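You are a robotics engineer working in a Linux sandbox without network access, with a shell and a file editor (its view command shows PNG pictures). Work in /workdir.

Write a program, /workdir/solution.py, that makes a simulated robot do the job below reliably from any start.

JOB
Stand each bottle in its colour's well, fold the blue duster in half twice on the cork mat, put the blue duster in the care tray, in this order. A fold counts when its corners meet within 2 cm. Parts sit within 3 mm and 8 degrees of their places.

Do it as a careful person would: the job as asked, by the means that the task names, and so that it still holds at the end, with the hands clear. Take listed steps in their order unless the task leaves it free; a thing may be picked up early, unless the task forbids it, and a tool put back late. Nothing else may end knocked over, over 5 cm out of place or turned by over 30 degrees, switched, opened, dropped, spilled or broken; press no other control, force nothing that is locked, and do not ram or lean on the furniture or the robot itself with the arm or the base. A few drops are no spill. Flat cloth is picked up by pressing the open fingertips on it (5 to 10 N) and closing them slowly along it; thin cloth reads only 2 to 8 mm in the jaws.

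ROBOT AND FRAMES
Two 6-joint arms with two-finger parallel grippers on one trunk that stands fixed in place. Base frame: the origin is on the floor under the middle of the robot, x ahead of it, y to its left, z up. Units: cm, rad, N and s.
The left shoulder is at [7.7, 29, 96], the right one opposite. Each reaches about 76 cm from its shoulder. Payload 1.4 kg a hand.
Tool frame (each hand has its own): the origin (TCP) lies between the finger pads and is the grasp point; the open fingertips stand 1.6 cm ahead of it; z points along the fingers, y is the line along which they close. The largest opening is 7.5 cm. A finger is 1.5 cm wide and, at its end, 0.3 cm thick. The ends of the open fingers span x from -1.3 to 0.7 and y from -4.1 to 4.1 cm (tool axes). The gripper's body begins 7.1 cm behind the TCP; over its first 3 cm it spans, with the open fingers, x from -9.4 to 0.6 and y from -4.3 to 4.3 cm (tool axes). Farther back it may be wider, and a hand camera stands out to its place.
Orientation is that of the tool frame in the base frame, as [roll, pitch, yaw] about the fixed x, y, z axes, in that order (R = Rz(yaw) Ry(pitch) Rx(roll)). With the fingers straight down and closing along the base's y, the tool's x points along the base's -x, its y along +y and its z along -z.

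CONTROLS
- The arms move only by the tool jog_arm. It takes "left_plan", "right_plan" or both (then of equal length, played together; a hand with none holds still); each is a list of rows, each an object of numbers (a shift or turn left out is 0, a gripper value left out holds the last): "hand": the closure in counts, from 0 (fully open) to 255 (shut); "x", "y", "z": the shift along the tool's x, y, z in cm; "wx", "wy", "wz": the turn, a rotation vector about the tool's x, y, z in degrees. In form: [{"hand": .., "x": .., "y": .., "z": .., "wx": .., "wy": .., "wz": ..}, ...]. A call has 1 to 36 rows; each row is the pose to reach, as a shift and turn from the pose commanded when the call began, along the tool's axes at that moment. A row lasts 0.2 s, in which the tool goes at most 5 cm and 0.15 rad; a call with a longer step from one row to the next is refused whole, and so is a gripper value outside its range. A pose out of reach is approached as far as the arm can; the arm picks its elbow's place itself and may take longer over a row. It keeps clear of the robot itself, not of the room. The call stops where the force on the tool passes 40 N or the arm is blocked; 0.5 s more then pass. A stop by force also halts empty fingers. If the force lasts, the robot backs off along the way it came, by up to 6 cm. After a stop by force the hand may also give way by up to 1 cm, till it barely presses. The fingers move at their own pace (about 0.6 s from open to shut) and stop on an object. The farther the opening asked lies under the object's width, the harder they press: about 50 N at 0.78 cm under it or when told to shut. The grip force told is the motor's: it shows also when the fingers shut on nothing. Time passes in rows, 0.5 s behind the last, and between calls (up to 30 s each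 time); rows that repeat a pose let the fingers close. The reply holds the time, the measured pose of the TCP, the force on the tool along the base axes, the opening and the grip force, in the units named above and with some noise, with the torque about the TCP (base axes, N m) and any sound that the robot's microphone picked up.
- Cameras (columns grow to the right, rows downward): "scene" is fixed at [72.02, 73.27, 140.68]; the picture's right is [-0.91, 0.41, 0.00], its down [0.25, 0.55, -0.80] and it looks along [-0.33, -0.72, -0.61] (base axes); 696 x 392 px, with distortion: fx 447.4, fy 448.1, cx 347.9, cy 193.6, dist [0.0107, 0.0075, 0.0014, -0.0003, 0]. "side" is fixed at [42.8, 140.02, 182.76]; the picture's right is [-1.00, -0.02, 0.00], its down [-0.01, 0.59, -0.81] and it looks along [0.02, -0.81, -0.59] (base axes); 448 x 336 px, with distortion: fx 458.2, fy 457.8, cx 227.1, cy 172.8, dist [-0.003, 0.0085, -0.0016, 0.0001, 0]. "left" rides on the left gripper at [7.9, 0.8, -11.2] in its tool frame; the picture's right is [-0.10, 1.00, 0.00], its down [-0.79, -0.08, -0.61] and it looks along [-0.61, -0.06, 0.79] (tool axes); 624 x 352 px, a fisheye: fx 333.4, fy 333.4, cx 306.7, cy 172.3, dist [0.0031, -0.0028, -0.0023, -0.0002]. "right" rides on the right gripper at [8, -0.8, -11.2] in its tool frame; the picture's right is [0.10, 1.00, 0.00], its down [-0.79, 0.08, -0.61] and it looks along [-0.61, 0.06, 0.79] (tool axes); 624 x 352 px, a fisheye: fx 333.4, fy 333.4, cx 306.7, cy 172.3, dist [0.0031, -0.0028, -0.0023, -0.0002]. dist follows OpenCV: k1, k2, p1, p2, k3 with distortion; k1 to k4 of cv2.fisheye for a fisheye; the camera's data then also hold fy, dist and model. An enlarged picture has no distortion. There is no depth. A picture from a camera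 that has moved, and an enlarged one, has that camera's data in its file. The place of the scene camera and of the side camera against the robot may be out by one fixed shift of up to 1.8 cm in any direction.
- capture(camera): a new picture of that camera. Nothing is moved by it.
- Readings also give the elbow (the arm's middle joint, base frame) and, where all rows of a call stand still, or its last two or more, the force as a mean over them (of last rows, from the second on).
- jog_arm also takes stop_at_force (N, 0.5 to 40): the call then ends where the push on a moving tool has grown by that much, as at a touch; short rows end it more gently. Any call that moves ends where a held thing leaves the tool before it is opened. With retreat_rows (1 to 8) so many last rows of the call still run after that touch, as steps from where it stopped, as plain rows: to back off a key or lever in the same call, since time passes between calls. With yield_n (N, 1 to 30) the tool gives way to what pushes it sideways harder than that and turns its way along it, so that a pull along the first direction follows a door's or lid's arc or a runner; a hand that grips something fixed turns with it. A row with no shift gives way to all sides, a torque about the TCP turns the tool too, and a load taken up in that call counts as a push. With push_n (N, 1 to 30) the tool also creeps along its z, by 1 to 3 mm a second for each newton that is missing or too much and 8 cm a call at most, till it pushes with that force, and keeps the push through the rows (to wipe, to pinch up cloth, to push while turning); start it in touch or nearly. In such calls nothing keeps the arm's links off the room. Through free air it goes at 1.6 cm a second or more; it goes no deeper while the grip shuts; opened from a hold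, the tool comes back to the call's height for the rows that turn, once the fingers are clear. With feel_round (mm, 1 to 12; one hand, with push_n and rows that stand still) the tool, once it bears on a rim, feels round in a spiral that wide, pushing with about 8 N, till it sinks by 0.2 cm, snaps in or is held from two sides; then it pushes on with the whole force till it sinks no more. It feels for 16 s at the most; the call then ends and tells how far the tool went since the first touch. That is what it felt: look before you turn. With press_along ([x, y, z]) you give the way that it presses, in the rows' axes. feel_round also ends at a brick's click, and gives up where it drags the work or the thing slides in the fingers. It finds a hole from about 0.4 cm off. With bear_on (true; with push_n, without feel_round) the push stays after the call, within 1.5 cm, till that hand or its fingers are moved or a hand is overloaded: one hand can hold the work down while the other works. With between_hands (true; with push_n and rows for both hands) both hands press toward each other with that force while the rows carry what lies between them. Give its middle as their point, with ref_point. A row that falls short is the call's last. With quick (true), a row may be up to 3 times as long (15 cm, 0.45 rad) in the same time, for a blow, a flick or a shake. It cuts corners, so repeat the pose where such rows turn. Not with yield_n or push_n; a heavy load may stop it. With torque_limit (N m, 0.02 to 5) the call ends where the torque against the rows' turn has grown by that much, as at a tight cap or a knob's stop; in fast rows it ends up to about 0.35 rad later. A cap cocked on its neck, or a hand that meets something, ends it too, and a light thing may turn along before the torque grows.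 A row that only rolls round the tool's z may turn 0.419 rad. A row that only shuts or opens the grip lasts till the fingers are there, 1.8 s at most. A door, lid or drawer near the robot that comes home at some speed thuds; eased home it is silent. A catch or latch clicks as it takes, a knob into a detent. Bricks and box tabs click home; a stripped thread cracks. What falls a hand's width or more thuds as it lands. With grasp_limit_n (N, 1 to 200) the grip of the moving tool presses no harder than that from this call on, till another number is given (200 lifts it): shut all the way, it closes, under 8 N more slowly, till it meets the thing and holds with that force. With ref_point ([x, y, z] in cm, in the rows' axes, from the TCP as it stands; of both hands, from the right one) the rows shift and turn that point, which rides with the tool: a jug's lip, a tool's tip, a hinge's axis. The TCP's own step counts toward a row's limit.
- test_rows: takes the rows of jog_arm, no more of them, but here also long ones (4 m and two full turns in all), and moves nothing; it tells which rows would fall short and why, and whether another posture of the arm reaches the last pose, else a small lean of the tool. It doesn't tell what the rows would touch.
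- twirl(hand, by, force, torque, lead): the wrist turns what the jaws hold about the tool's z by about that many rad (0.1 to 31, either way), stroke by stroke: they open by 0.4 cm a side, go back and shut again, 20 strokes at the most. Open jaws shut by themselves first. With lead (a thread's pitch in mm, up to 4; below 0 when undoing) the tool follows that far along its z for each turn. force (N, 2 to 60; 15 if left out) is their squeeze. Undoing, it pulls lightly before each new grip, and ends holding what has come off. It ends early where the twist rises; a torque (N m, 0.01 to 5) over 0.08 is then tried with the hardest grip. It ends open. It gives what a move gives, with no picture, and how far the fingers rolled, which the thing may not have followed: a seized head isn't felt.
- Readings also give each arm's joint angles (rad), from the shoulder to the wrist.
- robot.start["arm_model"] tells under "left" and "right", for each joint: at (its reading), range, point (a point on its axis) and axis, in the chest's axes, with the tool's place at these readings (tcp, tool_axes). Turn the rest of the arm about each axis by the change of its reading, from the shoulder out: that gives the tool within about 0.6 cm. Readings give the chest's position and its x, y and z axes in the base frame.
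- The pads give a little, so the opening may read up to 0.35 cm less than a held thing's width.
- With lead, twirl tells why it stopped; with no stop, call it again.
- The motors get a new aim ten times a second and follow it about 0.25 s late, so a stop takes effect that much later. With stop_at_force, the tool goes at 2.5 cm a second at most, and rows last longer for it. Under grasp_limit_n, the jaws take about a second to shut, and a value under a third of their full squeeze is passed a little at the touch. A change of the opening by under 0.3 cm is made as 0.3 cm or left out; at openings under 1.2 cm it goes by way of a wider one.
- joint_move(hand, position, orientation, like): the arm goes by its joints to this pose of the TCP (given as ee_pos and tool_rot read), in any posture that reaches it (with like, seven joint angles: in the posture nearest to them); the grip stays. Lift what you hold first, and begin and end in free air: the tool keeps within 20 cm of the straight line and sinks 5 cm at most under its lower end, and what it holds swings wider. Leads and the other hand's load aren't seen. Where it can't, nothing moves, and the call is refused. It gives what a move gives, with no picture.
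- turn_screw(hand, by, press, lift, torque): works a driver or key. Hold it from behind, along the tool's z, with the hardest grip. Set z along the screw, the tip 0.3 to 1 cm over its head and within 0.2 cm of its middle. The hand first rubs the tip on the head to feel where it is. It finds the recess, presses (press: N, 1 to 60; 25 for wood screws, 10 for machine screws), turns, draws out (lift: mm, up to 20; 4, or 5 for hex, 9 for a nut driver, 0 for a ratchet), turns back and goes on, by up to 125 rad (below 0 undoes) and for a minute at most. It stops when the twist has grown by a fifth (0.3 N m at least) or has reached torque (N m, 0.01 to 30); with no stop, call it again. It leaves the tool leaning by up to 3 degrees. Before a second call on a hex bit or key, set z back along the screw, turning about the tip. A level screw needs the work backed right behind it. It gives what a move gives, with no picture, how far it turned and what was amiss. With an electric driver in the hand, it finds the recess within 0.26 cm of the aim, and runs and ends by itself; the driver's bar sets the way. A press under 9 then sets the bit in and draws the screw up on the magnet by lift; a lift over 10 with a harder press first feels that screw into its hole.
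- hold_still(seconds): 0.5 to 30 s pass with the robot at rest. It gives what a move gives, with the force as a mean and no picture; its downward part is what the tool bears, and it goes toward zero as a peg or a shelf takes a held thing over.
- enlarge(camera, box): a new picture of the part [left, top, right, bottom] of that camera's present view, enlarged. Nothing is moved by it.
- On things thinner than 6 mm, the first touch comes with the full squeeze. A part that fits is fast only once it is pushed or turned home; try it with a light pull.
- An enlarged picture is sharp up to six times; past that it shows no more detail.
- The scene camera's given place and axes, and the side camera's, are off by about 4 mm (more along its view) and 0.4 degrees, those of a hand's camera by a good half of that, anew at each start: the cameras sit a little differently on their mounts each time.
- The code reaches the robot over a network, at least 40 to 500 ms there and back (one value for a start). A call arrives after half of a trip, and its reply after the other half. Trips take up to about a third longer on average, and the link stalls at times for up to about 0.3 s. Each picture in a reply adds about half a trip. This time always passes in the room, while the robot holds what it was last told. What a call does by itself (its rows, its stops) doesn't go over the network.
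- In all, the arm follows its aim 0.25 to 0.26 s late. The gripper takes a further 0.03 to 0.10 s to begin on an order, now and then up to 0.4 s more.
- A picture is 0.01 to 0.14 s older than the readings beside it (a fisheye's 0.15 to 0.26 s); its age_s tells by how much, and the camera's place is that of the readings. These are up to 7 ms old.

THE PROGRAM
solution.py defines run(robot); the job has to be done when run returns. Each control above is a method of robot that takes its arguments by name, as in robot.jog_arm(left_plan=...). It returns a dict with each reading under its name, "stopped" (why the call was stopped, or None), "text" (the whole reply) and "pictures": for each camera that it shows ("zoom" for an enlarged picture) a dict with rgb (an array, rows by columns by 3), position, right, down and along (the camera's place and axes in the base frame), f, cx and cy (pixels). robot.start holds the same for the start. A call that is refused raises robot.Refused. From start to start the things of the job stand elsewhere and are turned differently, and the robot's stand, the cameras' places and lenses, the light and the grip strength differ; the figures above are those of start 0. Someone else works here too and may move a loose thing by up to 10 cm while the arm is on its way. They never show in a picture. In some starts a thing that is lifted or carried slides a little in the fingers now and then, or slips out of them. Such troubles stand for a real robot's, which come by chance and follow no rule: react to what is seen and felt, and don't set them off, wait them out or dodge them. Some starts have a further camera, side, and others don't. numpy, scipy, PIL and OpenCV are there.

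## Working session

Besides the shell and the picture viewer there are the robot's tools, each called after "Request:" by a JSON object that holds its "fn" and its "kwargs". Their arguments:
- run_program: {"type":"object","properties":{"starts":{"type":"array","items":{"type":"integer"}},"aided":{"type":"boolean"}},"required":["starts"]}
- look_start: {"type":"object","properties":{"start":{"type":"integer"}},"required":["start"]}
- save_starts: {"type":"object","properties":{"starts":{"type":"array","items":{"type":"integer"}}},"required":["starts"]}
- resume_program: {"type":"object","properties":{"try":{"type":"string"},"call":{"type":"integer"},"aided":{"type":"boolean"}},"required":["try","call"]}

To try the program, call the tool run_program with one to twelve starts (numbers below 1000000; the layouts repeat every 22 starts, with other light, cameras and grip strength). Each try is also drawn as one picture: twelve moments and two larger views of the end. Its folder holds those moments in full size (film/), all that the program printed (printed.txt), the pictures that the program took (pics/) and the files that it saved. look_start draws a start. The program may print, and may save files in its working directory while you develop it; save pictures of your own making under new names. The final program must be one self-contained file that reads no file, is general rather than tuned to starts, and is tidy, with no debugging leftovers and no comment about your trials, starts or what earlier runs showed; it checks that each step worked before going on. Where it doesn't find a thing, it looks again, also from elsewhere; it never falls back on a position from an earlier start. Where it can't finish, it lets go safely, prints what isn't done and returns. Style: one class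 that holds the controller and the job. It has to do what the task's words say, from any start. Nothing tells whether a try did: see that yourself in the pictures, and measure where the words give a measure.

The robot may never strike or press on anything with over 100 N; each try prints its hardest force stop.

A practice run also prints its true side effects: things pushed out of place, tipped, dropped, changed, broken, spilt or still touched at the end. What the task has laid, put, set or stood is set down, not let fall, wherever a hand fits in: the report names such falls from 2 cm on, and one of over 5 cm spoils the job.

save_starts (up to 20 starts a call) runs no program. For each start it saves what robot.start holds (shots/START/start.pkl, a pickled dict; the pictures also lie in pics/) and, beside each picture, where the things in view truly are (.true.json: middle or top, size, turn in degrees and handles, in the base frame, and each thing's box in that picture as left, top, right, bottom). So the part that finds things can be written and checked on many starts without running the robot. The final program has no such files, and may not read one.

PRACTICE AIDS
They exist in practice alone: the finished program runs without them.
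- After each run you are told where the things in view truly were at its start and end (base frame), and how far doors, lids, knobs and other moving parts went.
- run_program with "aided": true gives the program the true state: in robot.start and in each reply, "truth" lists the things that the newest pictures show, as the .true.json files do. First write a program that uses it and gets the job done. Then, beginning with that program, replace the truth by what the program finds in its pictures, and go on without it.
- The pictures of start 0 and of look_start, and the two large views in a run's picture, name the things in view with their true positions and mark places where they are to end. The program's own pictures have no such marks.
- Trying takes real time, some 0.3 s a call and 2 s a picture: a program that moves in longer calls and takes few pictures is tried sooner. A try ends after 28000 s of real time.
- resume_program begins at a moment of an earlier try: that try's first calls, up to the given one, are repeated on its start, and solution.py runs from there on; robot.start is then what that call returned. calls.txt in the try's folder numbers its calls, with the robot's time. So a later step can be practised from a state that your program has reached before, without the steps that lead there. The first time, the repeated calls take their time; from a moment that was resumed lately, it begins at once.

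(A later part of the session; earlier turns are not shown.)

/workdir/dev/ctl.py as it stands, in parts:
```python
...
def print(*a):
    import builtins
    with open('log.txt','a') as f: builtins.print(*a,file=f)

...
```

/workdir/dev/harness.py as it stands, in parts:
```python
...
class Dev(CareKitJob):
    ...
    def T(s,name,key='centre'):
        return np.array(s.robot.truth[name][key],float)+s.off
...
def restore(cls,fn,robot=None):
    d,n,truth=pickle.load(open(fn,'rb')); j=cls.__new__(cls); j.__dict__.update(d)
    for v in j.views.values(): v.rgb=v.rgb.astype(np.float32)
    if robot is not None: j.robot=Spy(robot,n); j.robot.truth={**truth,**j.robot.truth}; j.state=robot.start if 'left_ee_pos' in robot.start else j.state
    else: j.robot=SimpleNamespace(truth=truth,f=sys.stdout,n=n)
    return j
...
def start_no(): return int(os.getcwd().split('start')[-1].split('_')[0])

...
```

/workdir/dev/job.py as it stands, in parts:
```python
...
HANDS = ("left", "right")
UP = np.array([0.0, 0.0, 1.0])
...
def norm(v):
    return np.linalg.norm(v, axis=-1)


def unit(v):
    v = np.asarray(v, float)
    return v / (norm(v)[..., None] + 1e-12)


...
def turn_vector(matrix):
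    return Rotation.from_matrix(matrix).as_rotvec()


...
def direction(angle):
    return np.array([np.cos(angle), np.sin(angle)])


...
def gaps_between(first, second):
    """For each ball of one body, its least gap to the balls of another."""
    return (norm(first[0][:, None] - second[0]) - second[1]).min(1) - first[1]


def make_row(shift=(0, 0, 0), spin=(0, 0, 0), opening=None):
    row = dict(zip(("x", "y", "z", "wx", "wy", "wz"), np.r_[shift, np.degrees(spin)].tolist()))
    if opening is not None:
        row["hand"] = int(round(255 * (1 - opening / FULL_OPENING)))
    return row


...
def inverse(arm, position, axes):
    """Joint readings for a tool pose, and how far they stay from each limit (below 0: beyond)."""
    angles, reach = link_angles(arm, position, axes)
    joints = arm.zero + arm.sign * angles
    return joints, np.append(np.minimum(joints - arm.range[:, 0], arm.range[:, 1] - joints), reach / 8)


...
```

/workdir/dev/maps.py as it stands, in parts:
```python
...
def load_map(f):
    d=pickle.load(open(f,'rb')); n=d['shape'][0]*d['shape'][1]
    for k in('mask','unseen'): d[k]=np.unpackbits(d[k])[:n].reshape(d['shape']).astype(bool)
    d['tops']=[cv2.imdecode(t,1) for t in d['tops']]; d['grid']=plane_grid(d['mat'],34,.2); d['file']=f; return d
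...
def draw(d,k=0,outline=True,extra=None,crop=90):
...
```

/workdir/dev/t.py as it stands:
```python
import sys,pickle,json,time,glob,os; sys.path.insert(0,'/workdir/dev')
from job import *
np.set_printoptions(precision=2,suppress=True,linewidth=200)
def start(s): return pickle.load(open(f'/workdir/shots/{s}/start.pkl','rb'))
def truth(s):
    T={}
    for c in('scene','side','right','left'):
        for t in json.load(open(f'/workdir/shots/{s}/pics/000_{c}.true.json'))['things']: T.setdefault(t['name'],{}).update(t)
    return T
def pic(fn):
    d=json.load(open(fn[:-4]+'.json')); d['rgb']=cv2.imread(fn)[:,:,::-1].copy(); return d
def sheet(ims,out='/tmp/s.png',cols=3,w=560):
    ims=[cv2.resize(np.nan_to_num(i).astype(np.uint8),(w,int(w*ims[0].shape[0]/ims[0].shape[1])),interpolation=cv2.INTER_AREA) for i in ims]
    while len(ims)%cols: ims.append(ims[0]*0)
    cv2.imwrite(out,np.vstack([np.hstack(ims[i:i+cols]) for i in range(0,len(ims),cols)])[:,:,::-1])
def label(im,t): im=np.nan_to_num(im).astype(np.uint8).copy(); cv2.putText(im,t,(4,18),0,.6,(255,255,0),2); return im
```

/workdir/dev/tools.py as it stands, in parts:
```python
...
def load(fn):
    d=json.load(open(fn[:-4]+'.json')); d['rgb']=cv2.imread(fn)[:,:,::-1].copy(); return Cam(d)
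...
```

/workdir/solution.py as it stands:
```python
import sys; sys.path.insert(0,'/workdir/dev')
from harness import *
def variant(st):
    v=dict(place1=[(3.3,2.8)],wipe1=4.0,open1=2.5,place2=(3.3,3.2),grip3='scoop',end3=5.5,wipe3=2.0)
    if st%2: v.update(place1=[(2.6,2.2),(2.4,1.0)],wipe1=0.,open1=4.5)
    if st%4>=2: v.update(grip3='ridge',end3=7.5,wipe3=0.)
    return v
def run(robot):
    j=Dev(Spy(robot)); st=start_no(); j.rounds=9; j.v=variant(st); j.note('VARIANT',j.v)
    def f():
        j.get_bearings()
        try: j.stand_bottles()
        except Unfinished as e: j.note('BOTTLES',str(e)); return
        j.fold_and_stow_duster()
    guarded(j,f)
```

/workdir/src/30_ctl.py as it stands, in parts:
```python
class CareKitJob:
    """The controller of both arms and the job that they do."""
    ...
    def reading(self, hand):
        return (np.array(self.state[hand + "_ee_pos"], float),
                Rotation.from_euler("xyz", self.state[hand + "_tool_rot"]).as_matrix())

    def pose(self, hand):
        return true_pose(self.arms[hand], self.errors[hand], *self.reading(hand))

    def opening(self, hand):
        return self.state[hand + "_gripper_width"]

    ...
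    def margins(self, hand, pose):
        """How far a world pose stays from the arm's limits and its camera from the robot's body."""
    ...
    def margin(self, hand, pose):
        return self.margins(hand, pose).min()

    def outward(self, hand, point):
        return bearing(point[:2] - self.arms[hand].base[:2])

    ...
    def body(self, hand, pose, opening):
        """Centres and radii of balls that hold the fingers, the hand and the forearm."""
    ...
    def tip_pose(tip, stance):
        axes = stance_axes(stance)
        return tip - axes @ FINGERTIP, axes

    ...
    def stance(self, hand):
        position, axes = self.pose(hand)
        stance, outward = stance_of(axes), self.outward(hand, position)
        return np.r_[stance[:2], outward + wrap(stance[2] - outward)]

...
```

View /tmp/s.png

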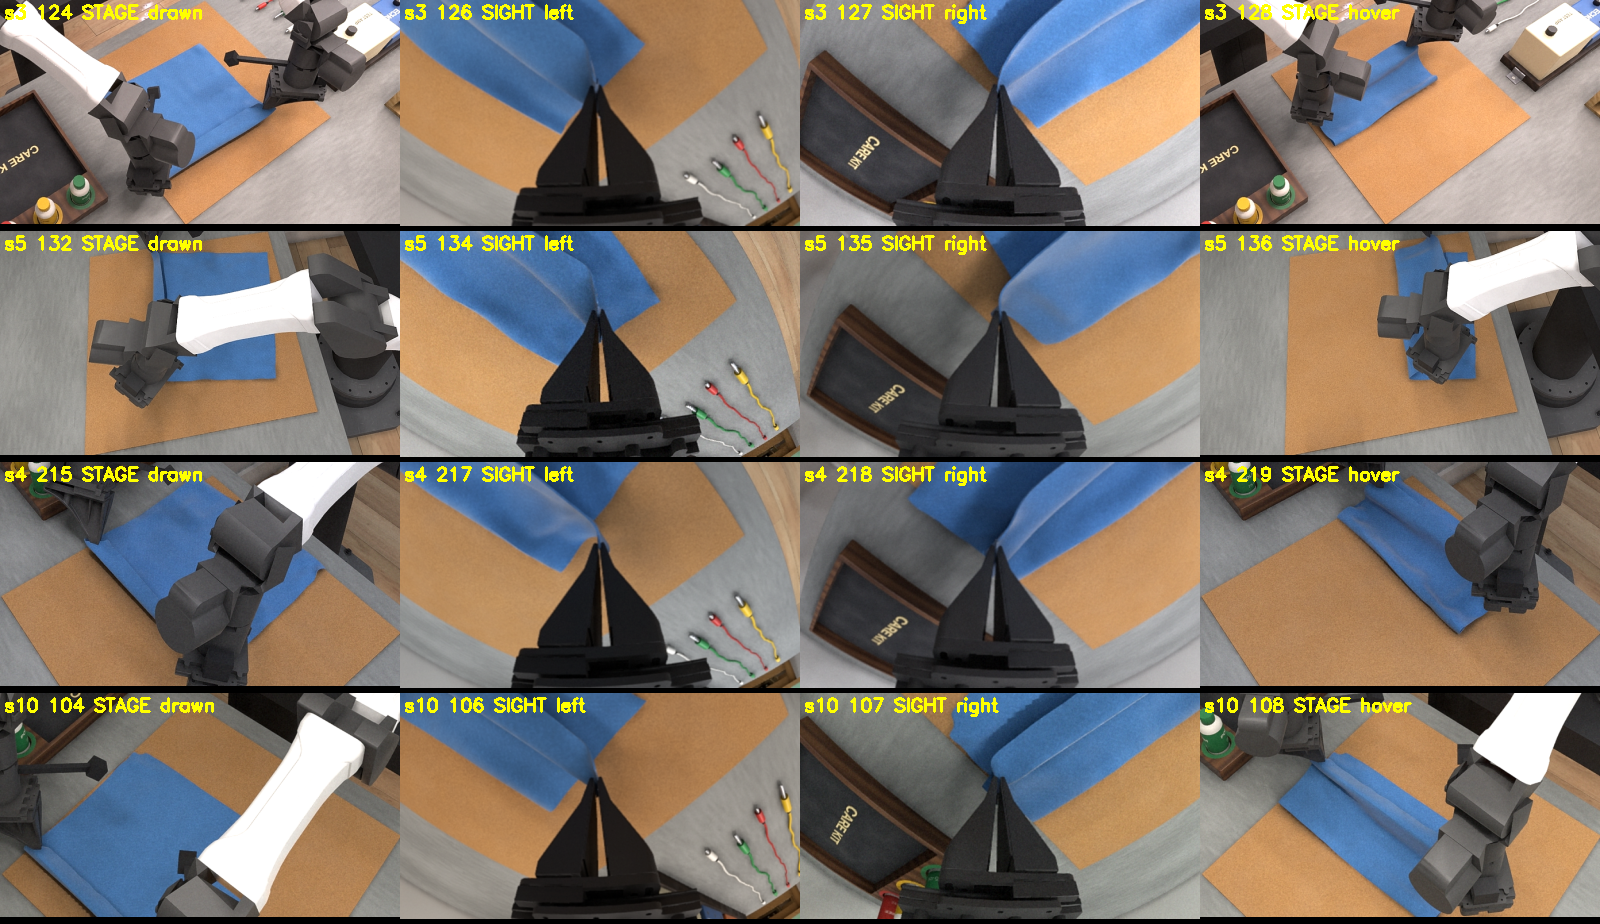

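```bash
cd /workdir/dev; python maps.py 051_start1/,051_start6,051_start7 9 2>/dev/null || true; python - <<'E'
from maps import *
fs=sum([sorted(glob.glob(f'/workdir/runs/051_start{s}/map*.pkl')) for s in (1,6,7)],[])
sheet([draw(load_map(f),0,crop=70) for f in fs],cols=7,w=228)
E
grep -h -E "SHORT|STOP" ../runs/051_start{0,6,7,10}/log.txt | grep -v "stop_at_force" | sed -E 's/F\[[^]]*\]//g' | cut -c1-330 | head -24; sed -n '/#97 /,/#110 /p' ../runs/051_start0/log.txt | grep -E "seen|tip off|pressed|TRUE" | cut -c1-200
```

```text
  #85 t128.2 jog_arm n=11 {'push_n': 7, 'grasp_limit_n': 200} r [56.54, 16.31, 76.44]  w3.56 SHORT right(row 4: the arm is stretched; short by 0.7 cm and 0.035 rad)
  #87 t135.9 jog_arm n=3  l [55.42, 29.57, 77.07]  w0.16 | r [56.54, 16.22, 76.54]  w0.31 SHORT right(row 2: the arm is stretched; short by 2.3 cm and 0.035 rad)
  #88 t138.8 jog_arm n=16  l [48.63, 26.48, 100.38]  w0.16 | r [49.26, 13.58, 97.23]  w0.19 SHORT right(row 8: the arm is stretched; short by 1.0 cm and 0.017 rad)
  #141 t254.2 jog_arm n=11 {'push_n': 7, 'grasp_limit_n': 200} r [42.96, 12.41, 76.54]  w0.69 SHORT right(row 11: the arm can't take that pose from this posture; short by 0.0 cm and 0.0 rad)
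  #143 t256.9 jog_arm n=3  l [46.75, 26.07, 76.02]  w0.23 | r [42.9, 12.34, 76.57]  w0.2 SHORT right(row 1: the arm can't take that pose from this posture; short by 0.8 cm and 0.0 rad)
  #170 t317.3 jog_arm n=18  l [35.97, 22.89, 82.81]  w3.6 | r [31.41, 9.68, 83.96]  w3.6 SHORT right(row 18: the arm would meet the other arm; short by 0.5 cm and 0.017 rad)
  #173 t321.8 jog_arm n=3  l [36.22, 23.06, 81.21]  w3.6 | r [31.61, 9.8, 83.34]  w3.6 SHORT right(row 1: the arm would meet the other arm; short by 1.4 cm and 0.0 rad)
  #174 t323.3 jog_arm n=3  l [36.67, 23.62, 76.83]  w3.6 | r [31.33, 11.02, 79.08]  w3.6 SHORT right(row 3: the arm would meet the other arm; short by 1.3 cm and 0.0 rad)
  #177 t329.1 jog_arm n=11 {'push_n': 7, 'grasp_limit_n': 200} r [31.44, 11.2, 76.62]  w3.59 SHORT right(row 3: the arm would meet the robot's body; short by 0.6 cm and 0.0 rad)
  #179 t332.1 jog_arm n=3  l [36.87, 22.67, 76.05]  w0.8 | r [31.37, 10.93, 76.75]  w0.0 SHORT left (row 1: the arm would meet the other arm; short by 1.0 cm and 0.017 rad)
  #130 t192.9 jog_arm n=4  l [60.43, 33.3, 82.05]  w4.53 | r [61.38, -6.11, 77.55]  w4.49 STOP stopped in row 3 (left hand): the force on the tool passed its limit at 40 N (the readings are from after the stop); the commanded pose is now the measured one
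  #166 t254.5 jog_arm n=3  l [38.65, 2.14, 78.98]  w0.0 | r [61.48, -1.78, 77.28]  w0.29 STOP stopped in row 3 (left hand): the held thing left the tool; the commanded pose is now the measured one
  #240 t384.7 jog_arm n=11 {'push_n': 7, 'grasp_limit_n': 200} r [52.42, -0.04, 76.42]  w3.59 SHORT right(row 2: the arm would meet the robot's body; short by 0.3 cm and 0.0 rad)
  #123 t199.1 jog_arm n=11 {'push_n': 7, 'grasp_limit_n': 200} l [41.37, 3.17, 75.88]  w0.19 SHORT left (row 11: the arm would meet the robot's body; short by 0.1 cm and 0.0 rad)
  #125 t201.3 jog_arm n=3  l [41.57, 3.14, 76.35]  w0.19 | r [60.22, -0.85, 76.79]  w0.0 SHORT left (row 2: the arm would meet the other arm; short by 0.9 cm and 0.0 rad)
  #136 t226.3 jog_arm n=15  l [50.4, 16.94, 86.1]  w3.57 | r [40.23, 7.37, 84.36]  w3.61 SHORT right(row 13: the arm would meet the other arm; short by 1.3 cm and 0.017 rad)
  #150 t252.4 jog_arm n=16  l [60.09, 12.55, 78.22]  w0.19 STOP stopped in row 16 (left hand): the arm was blocked; the commanded pose is now the measured one
  #154 t260.1 jog_arm n=11  l [32.0, 20.69, 101.61]  w7.49 | r [28.94, -28.45, 97.13]  w7.49 STOP stopped in row 11 (left hand): the arm was blocked; the commanded pose is now the measured one
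  #161 t271.6 jog_arm n=10  l [36.95, 18.33, 103.3]  w7.49 | r [28.77, -28.34, 97.11]  w7.49 STOP stopped in row 10 (left hand): the arm was blocked; the commanded pose is now the measured one
  #172 t290.1 jog_arm n=11 {'push_n': 7, 'grasp_limit_n': 200} r [49.92, 6.64, 76.48]  w0.61 SHORT right(row 10: the arm would meet the robot's body; short by 0.2 cm and 0.0 rad)
  #234 t356.6 jog_arm n=11  l [45.44, 1.78, 80.28]  w0.29 | r [32.18, 5.26, 81.95]  w0.27 SHORT left (row 2: the arm would meet the other arm; short by 1.1 cm and 0.035 rad)
  #236 t357.9 jog_arm n=9  l [45.76, 3.89, 80.55]  w0.29 | r [32.26, 5.99, 82.23]  w0.27 SHORT right(row 1: the arm would meet the other arm; short by 1.2 cm and 0.052 rad)
  #239 t361.1 jog_arm n=11  l [46.62, 14.79, 79.82]  w0.29 | r [32.17, 15.01, 81.31]  w0.27 SHORT right(row 5: the arm would meet the other arm; short by 1.9 cm and 0.035 rad)
  #242 t363.1 jog_arm n=5  l [47.19, 16.97, 79.44]  w2.49 | r [31.73, 15.18, 81.12]  w2.48 SHORT right(row 1: the arm would meet the robot's body; short by 1.9 cm and 0.017 rad)
TRUE corners ((-10.90, -3.80, 0.10), (1.10, 8.90, 2.50), (11.60, 7.00, 0.10), (3.70, -16.20, 1.10)) open 0.51 top 77.80 sides [17.6 10.9 24.5 19.2] n 97
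seen left [0.6 0.2] 0.98 0.89
seen right [0.  0.4] 0.97 0.92
tip off left [ 0.06 -0.03  0.87] [ 0.05 -0.06 -0.79]
pressed left [ 1.33  0.92 -0.05]
tip off right [-0.04  0.03  0.86] [-0.08  0.81  1.67]
pressed right [-0.55 -0.67  0.19]
```

View /tmp/s.png

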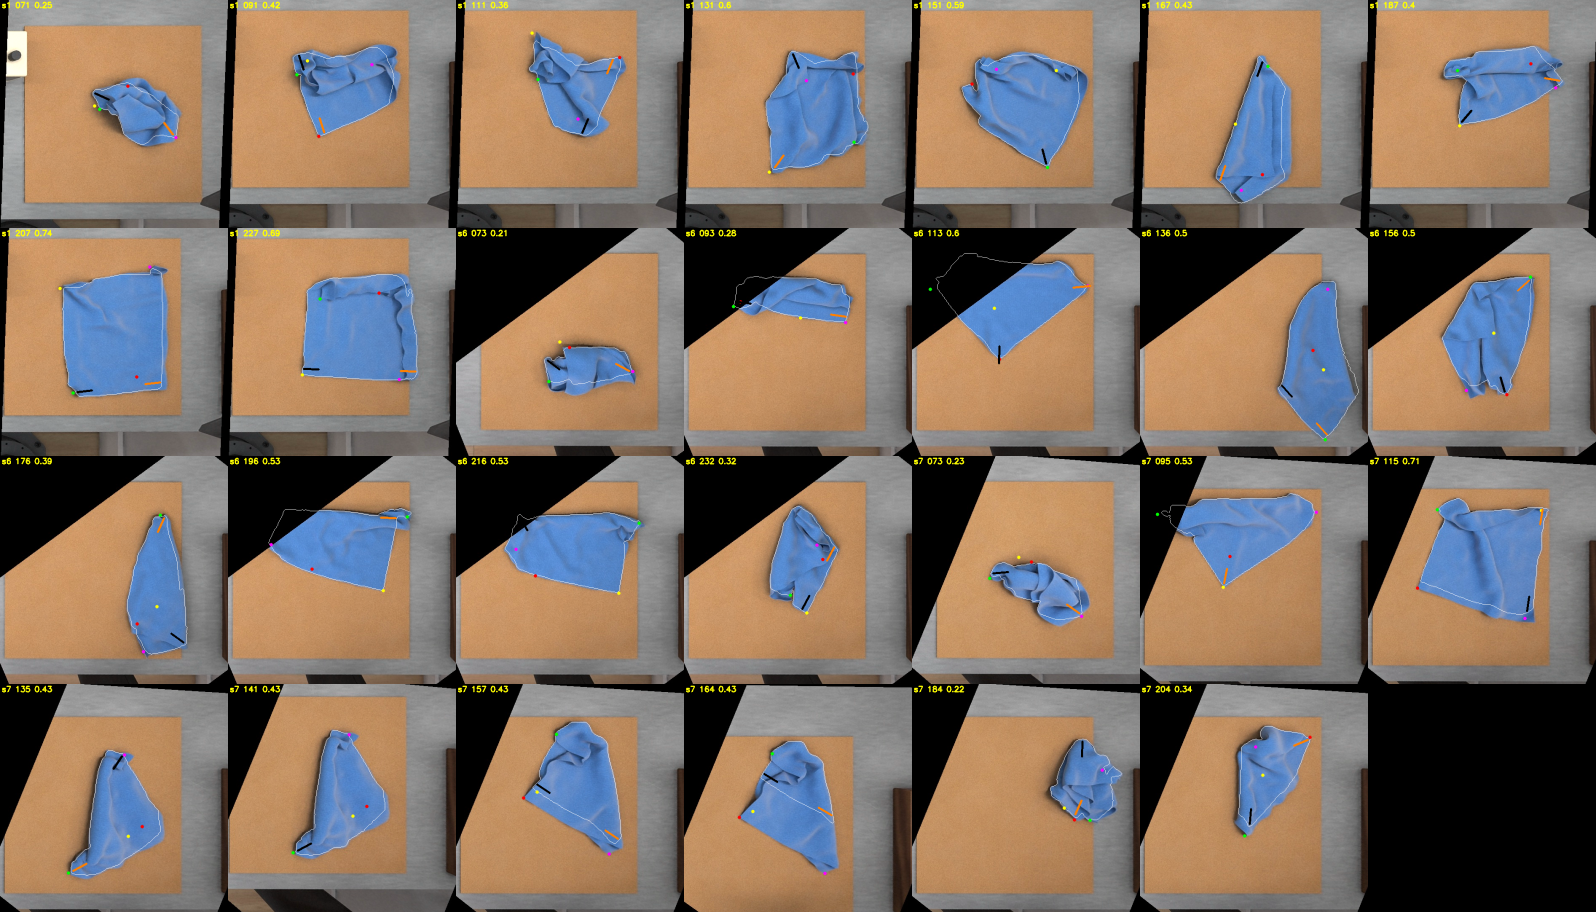

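```bash
cd /workdir/dev; cat > shorts.py <<'E'
from harness import *
import glob,re
for d in sorted(glob.glob(f'/workdir/runs/{sys.argv[1]}*')):
    try: calls=pickle.load(open(d+'/calls.pkl','rb'))
    except Exception: continue
    cks=sorted(glob.glob(d+'/ck*')) or sorted(glob.glob('/workdir/runs/051_start3/ck*')); j=restore(Dev,cks[0])
    for h in HANDS: j.errors[h]=j.errors[h]*0
    for n,(name,k,rep) in enumerate(calls):
        if name!='jog_arm': continue
        L=[l for l in rep['text'].split('\n') if 'out of reach' in l]
        if 'blocked' in (rep['stopped'] or ''): L=[('left ' if 'left' in rep['stopped'] else 'right')+'(row: blocked; short by 0']
        for l in L:
            h=l[:5].strip(); j.state=rep; p=j.pose(h); q=inverse(j.arms[h],*p)[0]
            A,B=(j.body(x,j.pose(x),j.opening(x)) for x in (h,'left' if h=='right' else 'right'))
            G=norm(A[0][:,None]-B[0])-A[1][:,None]-B[1]; a,b=np.unravel_index(G.argmin(),G.shape)
            print(d[-7:].strip('_t'),n,h[0],re.search(r'\(row[^:]*: (.*?); short by ([\d.]+)',l).groups(),p[0].round(),'st',np.degrees(j.stance(h)).round(),'q',q[1:].round(2),'m%d %.2f'%(j.margins(h,p).argmin(),j.margin(h,p)),'gap %.1f'%G.min(),a,b)
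print(j.arms['right'].range.T)
E
python shorts.py 051 | sed "s/the arm would meet the //; s/the arm //"; python shorts.py 018 | grep -v stretched | sed "s/the arm would meet the //; s/the arm //" | head -20
```

```text
start0 85 r ('is stretched', '0.7') [57. 16. 76.] st [43. 24. 30.] q [1.5  0.4  0.39 1.77 0.17] m6 0.02 gap 3.2 4 12
start0 87 r ('is stretched', '2.3') [57. 16. 77.] st [43. 24. 30.] q [1.54 0.31 0.45 1.78 0.17] m6 0.00 gap 3.6 4 12
start0 88 r ('is stretched', '1.0') [49. 14. 97.] st [37. 22. 23.] q [1.05 0.4  0.97 1.76 0.34] m6 0.02 gap 3.4 13 12
start0 141 r ("can't take that pose from this posture", '0.0') [43. 12. 77.] st [23. -3. -7.] q [1.42 0.36 1.14 1.91 0.97] m6 0.01 gap 4.5 13 10
start0 143 r ("can't take that pose from this posture", '0.8') [43. 12. 77.] st [23. -3. -7.] q [1.44 0.32 1.17 1.91 0.98] m6 0.01 gap 4.3 13 10
start0 170 r ('other arm', '0.5') [31. 10. 84.] st [  5.  -2. 144.] q [ 0.9   1.1   1.14  1.66 -1.39] m3 0.40 gap 3.2 12 20
start0 173 r ('other arm', '1.4') [32. 10. 83.] st [  5.  -2. 144.] q [ 0.92  1.09  1.13  1.66 -1.4 ] m3 0.40 gap 2.9 12 20
start0 174 r ('other arm', '1.3') [31. 11. 79.] st [  5.  -2. 145.] q [ 1.02  1.08  1.04  1.66 -1.4 ] m3 0.49 gap 2.7 12 20
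start0 177 r ("robot's body", '0.6') [31. 11. 77.] st [  5.  -2. 145.] q [ 1.06  1.11  0.97  1.67 -1.4 ] m3 0.57 gap 2.6 12 20
start0 179 l ('other arm', '1.0') [37. 23. 76.] st [-6. -1.  4.] q [0.71 1.81 0.72 1.54 0.25] m3 0.82 gap 2.8 20 12
start1 117 r ("robot's body", '0.0') [60.  3. 77.] st [21. 37. 61.] q [ 1.28  0.75  0.46  1.19 -0.44] m6 0.21 gap 4.4 21 16
start1 119 l ("robot's body", '0.2') [48.  8. 76.] st [  -2.   -6. -119.] q [ 0.96  1.28  0.89  1.47 -1.55] m5 0.51 gap 3.8 11 11
start1 121 l ('other arm', '0.8') [48.  8. 78.] st [  -3.   -5. -120.] q [ 0.94  1.25  0.94  1.47 -1.55] m5 0.51 gap 3.5 11 11
start1 168 l ('other arm', '0.6') [59. 11. 83.] st [  4. -20.  95.] q [1.18 0.71 1.12 1.24 1.85] m6 0.18 gap 2.9 25 16
start1 215 r ("robot's body", '0.1') [40.  5. 76.] st [0. 4. 6.] q [1.17 0.88 1.04 1.52 0.64] m6 0.33 gap 4.1 13 12
start10 234 l ('other arm', '1.1') [45.  2. 80.] st [-3.  2. 39.] q [1.16 0.74 1.3  1.57 1.21] m6 0.20 gap 3.6 24 21
start10 236 r ('other arm', '1.2') [32.  6. 82.] st [ 31.  -8. -41.] q [0.63 1.66 0.7  2.11 1.72] m5 0.34 gap 3.9 13 20
start10 239 r ('other arm', '1.9') [32. 15. 81.] st [ 37.  -5. -26.] q [0.92 1.19 0.83 2.19 1.55] m7 0.17 gap 4.4 13 20
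start10 242 r ("robot's body", '1.9') [32. 15. 81.] st [ 36.  -5. -25.] q [0.94 1.17 0.85 2.18 1.55] m7 0.12 gap 5.2 13 20
start10 243 l ('other arm', '0.7') [47. 17. 79.] st [-10.  -8.  28.] q [1.1  0.99 1.2  1.4  0.65] m3 0.34 gap 4.9 20 13
start10 247 l ('other arm', '2.2') [47. 17. 85.] st [-10.  -9.  27.] q [1.03 0.88 1.39 1.39 0.64] m3 0.15 gap 3.8 20 4
start10 256 l ("robot's body", '0.1') [34. 24. 76.] st [-7. -1.  9.] q [0.63 1.97 0.67 1.54 0.31] m3 0.86 gap 2.8 10 4
start10 258 r ("robot's body", '0.1') [33. 12. 77.] st [ 6.  1. -1.] q [1.14 0.89 1.03 1.65 0.97] m6 0.34 gap 2.8 13 10
start10 278 l ("robot's body", '0.1') [42.  4. 76.] st [  2. -18. -84.] q [ 0.79  1.6   0.53  1.34 -0.83] m3 1.00 gap 2.7 16 22
start10 280 l ('other arm', '1.0') [41.  4. 78.] st [  2. -17. -84.] q [ 0.76  1.59  0.59  1.35 -0.82] m3 0.95 gap 2.3 16 22
start3 80 r ('other arm', '1.0') [50.  3. 76.] st [20. -6. -6.] q [1.35 0.5  1.08 1.87 0.76] m6 0.05 gap 1.6 13 12
start4 167 l ("robot's body", '0.1') [47. 21. 77.] st [ -0.   4. -26.] q [ 0.97  1.26  0.92  1.64 -0.19] m3 0.61 gap 4.2 22 21
start4 211 r ("can't take that pose from this posture", '0.8') [46.  8. 76.] st [ 16.  -4. -21.] q [1.43 0.34 1.22 1.82 1.11] m6 0.01 gap 9.3 20 20
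start6 240 r ("robot's body", '0.3') [52. -0. 76.] st [ 9. 31. 76.] q [ 1.05  1.16  0.51  1.18 -0.73] m6 0.67 gap 4.1 22 21
start7 123 l ("robot's body", '0.1') [41.  3. 76.] st [  -8.  -14. -100.] q [ 0.93  1.36  0.83  1.29 -1.1 ] m3 0.71 gap 3.4 16 22
start7 125 l ('other arm', '0.9') [42.  3. 76.] st [  -8.  -14. -100.] q [ 0.93  1.33  0.86  1.29 -1.11] m3 0.68 gap 3.2 16 22
start7 136 r ('other arm', '1.3') [40.  7. 84.] st [38.  3. 23.] q [0.74 1.43 0.5  2.07 0.43] m3 1.04 gap -3.5 13 20
start7 150 l ('blocked', '0') [60. 13. 78.] st [19. -5.  1.] q [1.33 0.49 0.99 1.58 0.3 ] m6 0.05 gap 32.3 23 4
start7 154 l ('blocked', '0') [ 32.  21. 102.] st [  7.  -2. -22.] q [ 0.07  1.59  1.35  1.57 -0.03] m3 0.19 gap 34.1 9 4
start7 161 l ('blocked', '0') [ 37.  18. 103.] st [ 15.  -6. -23.] q [ 0.16  1.43  1.27  1.57 -0.04] m3 0.26 gap 32.6 9 4
start7 172 r ("robot's body", '0.2') [50.  7. 76.] st [ 25.  -7. -25.] q [1.31 0.59 0.97 1.95 1.13] m6 0.10 gap 4.6 13 10
[[-2.58 -1.54  0.03 -1.54  0.03 -2.06]
 [ 3.02  2.06  3.05  1.54  3.11  2.06]]
start12 125 r ('other arm', '0.8') [58.  6. 80.] st [28. 37. 54.] q [ 1.1   1.04  0.23  1.31 -0.28] m6 0.51 gap 4.3 22 16
start12 126 r ('other arm', '0.5') [58.  6. 80.] st [29. 36. 53.] q [ 1.09  1.06  0.22  1.33 -0.26] m6 0.54 gap 4.9 22 16
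start12 129 r ('other arm', '0.4') [53. -1. 81.] st [46. 33. 29.] q [ 0.73  1.83 -0.41  1.49  0.06] m3 1.13 gap 2.8 15 13
start12 130 l ('other arm', '0.8') [43.  6. 86.] st [ -11.   -8. -137.] q [ 0.76  1.25  1.22  1.35 -1.8 ] m5 0.26 gap 2.6 13 15
start12 130 r ('other arm', '0.4') [53. -1. 82.] st [45. 32. 29.] q [ 0.73  1.81 -0.36  1.49  0.06] m3 1.17 gap 2.6 15 13
start12 131 l ("robot's body", '4.1') [43.  6. 86.] st [ -11.   -8. -137.] q [ 0.76  1.25  1.22  1.35 -1.8 ] m5 0.26 gap 2.5 13 15
start12 134 r ('other arm', '0.5') [55. -2. 78.] st [29. 17. 30.] q [ 0.99  1.24  0.33  1.56 -0.01] m6 0.79 gap 3.1 21 13
start12 190 r ("can't take that pose from this posture", '1.5') [43. 11. 77.] st [16.  1. -1.] q [1.41 0.35 1.19 1.77 0.84] m6 0.01 gap 12.2 13 12
start13 11 r ("robot's body", '2.4') [ 28. -11.  84.] st [34. 26. 37.] q [-0.15  2.72 -0.17  1.62  0.05] m7 -0.10 gap 28.8 4 8
start13 12 r ("robot's body", '2.3') [ 28. -11.  84.] st [34. 26. 37.] q [-0.15  2.72 -0.17  1.62  0.05] m7 -0.10 gap 28.8 4 8
start13 13 r ("robot's body", '2.2') [ 28. -11.  84.] st [34. 26. 37.] q [-0.15  2.72 -0.17  1.62  0.05] m7 -0.10 gap 28.8 4 8
start13 14 r ("robot's body", '2.2') [ 28. -11.  84.] st [34. 26. 37.] q [-0.15  2.72 -0.17  1.62  0.05] m7 -0.10 gap 28.8 4 8
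start13 15 r ("robot's body", '2.1') [ 28. -11.  84.] st [34. 26. 37.] q [-0.15  2.72 -0.17  1.62  0.05] m7 -0.10 gap 28.8 4 8
start13 92 l ('other arm', '0.5') [50. 14. 77.] st [  8.  -1. -33.] q [ 1.02  1.15  0.84  1.6  -0.2 ] m6 0.65 gap 2.2 12 13
start13 135 r ('other arm', '0.3') [60. -2. 79.] st [19. 40. 68.] q [ 1.11  1.    0.4   1.09 -0.64] m6 0.46 gap 3.1 22 16
start13 136 r ('other arm', '0.5') [60. -2. 79.] st [20. 39. 66.] q [ 1.1   1.02  0.39  1.11 -0.61] m6 0.49 gap 3.3 22 16
start13 138 r ('other arm', '0.3') [60. -2. 79.] st [24. 36. 59.] q [ 1.08  1.07  0.31  1.18 -0.48] m6 0.55 gap 3.6 22 16
start13 157 r ('other arm', '0.5') [58. -1. 79.] st [14. 32. 69.] q [ 1.17  0.85  0.63  1.19 -0.65] m6 0.30 gap 2.9 23 16
start13 158 r ('other arm', '0.5') [58. -1. 79.] st [15. 32. 67.] q [ 1.16  0.86  0.61  1.2  -0.61] m6 0.31 gap 3.2 23 16
start13 160 r ('other arm', '0.4') [58. -1. 79.] st [19. 30. 60.] q [ 1.13  0.93  0.53  1.26 -0.5 ] m6 0.38 gap 3.7 22 16
```

View /workdir/runs/051_start7/film.png

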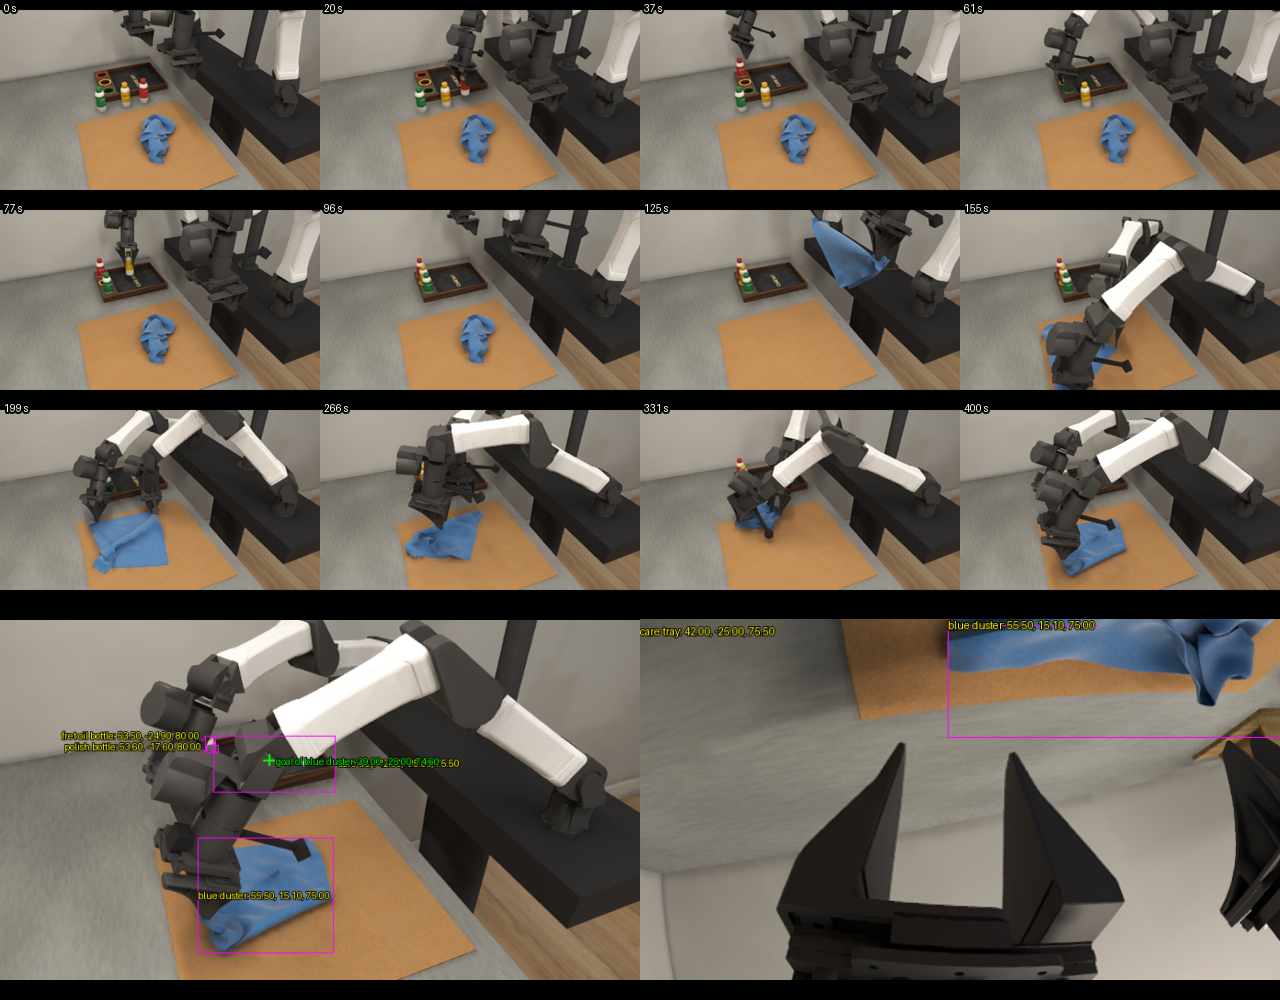

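```bash
cd /workdir; cat runs/017_start0/solution.py | head -40; head -c 1500 runs/017_start0/printed.txt; ls runs/017_start0; sed -n '/#147 /,/#163 /p' runs/051_start7/log.txt | grep jog | cut -c1-260
```

```text
import sys; sys.path.insert(0,'/workdir/dev')
from harness import *
def run(robot):
    j=CareKitJob(robot); out=[]
    p0,a0=j.reading('left')
    for y in (-5,10,20,30,40):
      for z in (76,81,90,100,110):
        for tilt,head in ((0,0),(.35,0),(.7,0),(0.1,None)):
            poses=[]
            for x in [36]+list(range(34,7,-1)):
                p=np.array([x,y,z],float); poses.append((p,tool_axes(j.outward('left',p) if head is None else head,tilt)))
            rows=[make_row(a0.T@(p-p0),turn_vector(a0.T@a)) for p,a in poses]
            try: t=robot.test_rows(left_plan=rows)['text']
            except robot.Refused as e: t='REF '+str(e)
            out.append((y,z,tilt,head,poses,t))
    pickle.dump((j.arms,out),open('probe.pkl','wb'))
calls.txt
film
film.png
pics
printed.txt
probe.pkl
solution.py
  #147 t243.2 jog_arm n=1  l [34.61, 20.95, 76.24] F[-1.9, 1.5, 8.3] w0.19
  #148 t244.6 jog_arm n=3  l [34.89, 20.89, 79.42] F[-1.0, 0.6, -0.3] w0.19
  #149 t247.8 jog_arm n=12  l [27.99, 13.96, 108.18] F[1.1, -0.3, 0.4] w0.19
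  #150 t252.4 jog_arm n=16  l [60.09, 12.55, 78.22] F[1.8, -0.7, 0.3] w0.19 STOP stopped in row 16 (left hand): the arm was blocked; the commanded pose is now the measured one
  #151 t253.4 jog_arm n=1  l [62.17, 12.22, 78.02] F[-0.8, -0.5, 0.7] w0.19
  #152 t254.8 jog_arm n=1  l [61.51, 12.5, 76.61] F[-0.4, -0.3, 0.0] w4.48
  #153 t256.6 jog_arm n=4  l [63.86, 12.31, 82.21] F[1.2, -0.9, 0.8] w4.48
  #154 t260.1 jog_arm n=11  l [32.0, 20.69, 101.61] F[-0.9, 0.0, -0.8] w7.49 | r [28.94, -28.45, 97.13] F[-0.2, 0.2, 0.3] w7.49 STOP stopped in row 11 (left hand): the arm was blocked; the commanded pose is now the measured one
  #158 t266.1 jog_arm n=10  l [52.08, 19.12, 83.66] F[-0.5, -0.2, 0.5] w3.57 | r [40.76, 3.22, 83.71] F[-0.2, 0.2, -0.2] w3.61
  #161 t271.6 jog_arm n=10  l [36.95, 18.33, 103.3] F[-1.1, 1.3, -1.3] w7.49 | r [28.77, -28.34, 97.11] F[0.4, 0.0, -0.2] w7.49 STOP stopped in row 10 (left hand): the arm was blocked; the commanded pose is now the measured one
```

```bash
cd /workdir/dev; python - <<'E'
from harness import *
c=pickle.load(open('/workdir/runs/051_start7/calls.pkl','rb'))
last=None
for n,(name,k,rep) in enumerate(c):
    if name=='jog_arm':
        if 135<n<170 and 'left_plan' in k:
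            R=Rotation.from_euler('xyz',last['left_tool_rot']).as_matrix(); P=np.array([[r[a] for a in 'xyz'] for r in k['left_plan']])@R.T+last['left_ee_pos']
            W=np.array([[r[a] for a in ('wx','wy','wz')] for r in k['left_plan']])
            print(n,'miss',(np.array(rep['left_ee_pos'])-P[-1]).round(1),'laststeps',norm(np.diff(P[-4:],axis=0)).round(1),'turn',norm(np.diff(W[-3:],axis=0)).round(),'dt',round(rep['t']-last['t'],1),len(P),(rep['stopped'] or '')[:20])
        last=rep
print(c[154][2]['text'][:700])
arms,out=pickle.load(open('/workdir/runs/017_start0/probe.pkl','rb')); print(out[45][-1][:900]); print(out[0][-1][:300])
E
```

```text
136 miss [-7.2  4.6  3.9] laststeps [1.9 1.9 1.9] turn [3. 3.] dt 6.5 15 
138 miss [ 1.5 -5.8 -6.6] laststeps [2.3 2.2 2.2] turn [4. 4.] dt 4.5 12 
142 miss [-0.7  0.4  0. ] laststeps [2. 2. 2.] turn [7. 7.] dt 4.8 8 
144 miss [ 0.3 -0.2 -0.1] laststeps [1.7 1.7] turn [0. 0.] dt 2.7 3 
145 miss [ 0.  -0.   0.2] laststeps [] turn [] dt 0.9 1 
146 miss [-0.4  0.1  1.2] laststeps [0.2 0.2 0.2] turn [0. 0.] dt 3.0 11 
147 miss [ 0. -0.  0.] laststeps [] turn [] dt 1.0 1 
148 miss [ 0.4 -0.  -1.4] laststeps [1.6 1.5] turn [0. 0.] dt 1.4 3 
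149 miss [-0.1 -0.3 -0.1] laststeps [3.2 2.  2. ] turn [3. 3.] dt 3.2 12 
150 miss [-0.6 -0.2  0.1] laststeps [3.2 2.7 2.7] turn [5. 5.] dt 4.6 16 stopped in row 16 (l
151 miss [ 1.  -0.5  1.4] laststeps [] turn [] dt 1.0 1 
152 miss [-0.7  0.3 -1.4] laststeps [] turn [] dt 1.4 1 
153 miss [ 0.  -0.2 -0.1] laststeps [2. 2. 2.] turn [1. 1.] dt 1.8 4 
154 miss [-0.2  0.3 -1.3] laststeps [3.3 3.3 3.3] turn [3. 3.] dt 3.5 11 stopped in row 11 (l
158 miss [ 0.1 -0.5  0.5] laststeps [2.6 2.6 2.6] turn [1. 1.] dt 6.0 10 
161 miss [-0.   0.4  0.5] laststeps [3.  2.9 2.9] turn [2. 2.] dt 5.5 10 stopped in row 10 (l
165 miss [ 0.1 -0.   0.4] laststeps [2.7 2.7 2.7] turn [0. 0.] dt 7.0 12 
168 miss [ 0.5 -0.1  1. ] laststeps [1.9 1.9] turn [0. 0.] dt 3.8 3 
169 miss [-1.6  0.3  0.8] laststeps [] turn [] dt 0.9 1 
t: 260.1
left_ee_pos: [32.0, 20.69, 101.61]
left_tool_rot: [3.135, 0.129, 2.764]
left_contact_force: [-0.9, 0.0, -0.8]
left_ft_torque: [-0.05, 0.01, 0.01]
left_gripper_width: 7.49
left_grasp_force: 0.2
left_joint angles: [0.351, 0.073, 0.0, 1.592, 1.347, 1.574, -0.028]
left_elbow: [9.68, 28.61, 122.3]
right_ee_pos: [28.94, -28.45, 97.13]
right_tool_rot: [3.123, 0.026, -3.079]
right_contact_force: [-0.2, 0.2, 0.3]
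right_ft_torque: [0.01, 0.01, -0.01]
right_gripper_width: 7.49
right_grasp_force: 0.1
right_joint angles: [0.054, -0.016, 0.0, 1.871, 1.26, 1.552, -0.007]
right_elbow: [7.59, -29.89, 122.38]
left joints allow a turn about the tool's z of: [2.094, -2.094]
right joints allow a turn ab
left hand would fall short: row 15, 16, 17, 18, 19, 20, 21, 22, 23, 24, 25, 26, 27, 28 (row 15: the arm would meet the robot's body; short by 0.8 cm and 0.0 rad; no clear posture reaches the last pose from here)
left hand would fall short: row 1, 2, 3, 4, 5, 6, 7, 8, 9, 10, 11, 12, 13, 14, 15, 16, 17, 18, 19, 20, 21, 22, 23, 24, 25, 26, 27, 28 (row 1: the arm would meet the other arm; short by 9.5 cm and 0.0 rad; no clear posture reaches the last pose from here)
```

```bash
cd /workdir; cp solution.py /tmp/batch.py; cat > solution.py <<'E'
import sys; sys.path.insert(0,'/workdir/dev')
from harness import *
def run(robot):
    j=CareKitJob(robot); out=[]; rng=np.random.default_rng(start_no()); now={h:j.reading(h) for h in HANDS}; t0=time.time()
    def stance(h,p):
        o=j.outward(h,p); r=norm(p[:2]-j.arms[h].base[:2])
        return np.r_[max(0,r-44)*0.04*direction(o)+rng.normal(0,0.3,2),o+rng.uniform(-1.95,1.95)]
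    def gap(P): return gaps_between(*(j.body(h,P[h],2.5) for h in HANDS)).min()
    while len(out)<450 and time.time()-t0<500:
        mover,other=HANDS if rng.random()<.5 else HANDS[::-1]; side=1 if mover=='left' else -1
        a=np.array([rng.uniform(30,60),rng.uniform(-10,26),rng.uniform(75,84)])
        u=unit(np.r_[direction(side*np.pi/2+rng.uniform(-1.9,1.9)),0]); b=a+rng.uniform(8,16)*u+rng.normal(0,1.5)*UP
        if b[2]<75: continue
        v=unit(u+np.array([0,side*.7,0])+rng.normal(0,.3,3)*[1,1,.5])
        sa,sb=stance(other,a),stance(mover,b); A=j.tip_pose(a,sa)
        if j.margin(other,A)<.12: continue
        ds=np.arange(24,-6,-0.6); G=np.array([gap({other:A,mover:j.tip_pose(b+d*v,sb)}) for d in ds[::3]])
        if G[0]<9 or G.min()>0: continue
        first=3*max(np.argmax(G<9)-1,0); last=3*np.argmax(G<0)+1; ds=ds[first:last][:33]
        B=[j.tip_pose(b+d*v,sb) for d in ds]
        if min(j.margin(mover,p) for p in B[::4]+B[-1:])<.1: continue
        seq={other:[(A[0]+8*UP+[-2,-side*6,0],A[1]),A]+[A]*len(B),mover:[(B[0][0]+8*UP+[-2,side*6,0],B[0][1]),B[0]]+B}
        plans={h+'_plan':[make_row(now[h][1].T@(p-now[h][0]),turn_vector(now[h][1].T@r),2.5) for p,r in seq[h]] for h in HANDS}
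        try: t=robot.test_rows(**plans)['text']
        except robot.Refused as e: t='REF '+str(e)
        out.append((mover,seq,t))
    pickle.dump((j.arms,out),open('probe.pkl','wb'))
E
cd dev; python - <<'E'
import sys,os,pickle,time; sys.path.insert(0,'/workdir')
import solution
class R:
    start=pickle.load(open('/workdir/shots/0/start.pkl','rb')); Refused=Exception; n=0
    def test_rows(s,**k):
        s.n+=1
        if s.n==20: print(time.time()-t,len(k['left_plan'])); os._exit(0)
        return dict(text='')
solution.start_no=lambda:1; t=time.time(); solution.run(R())
E
```

```text
(no output)
```

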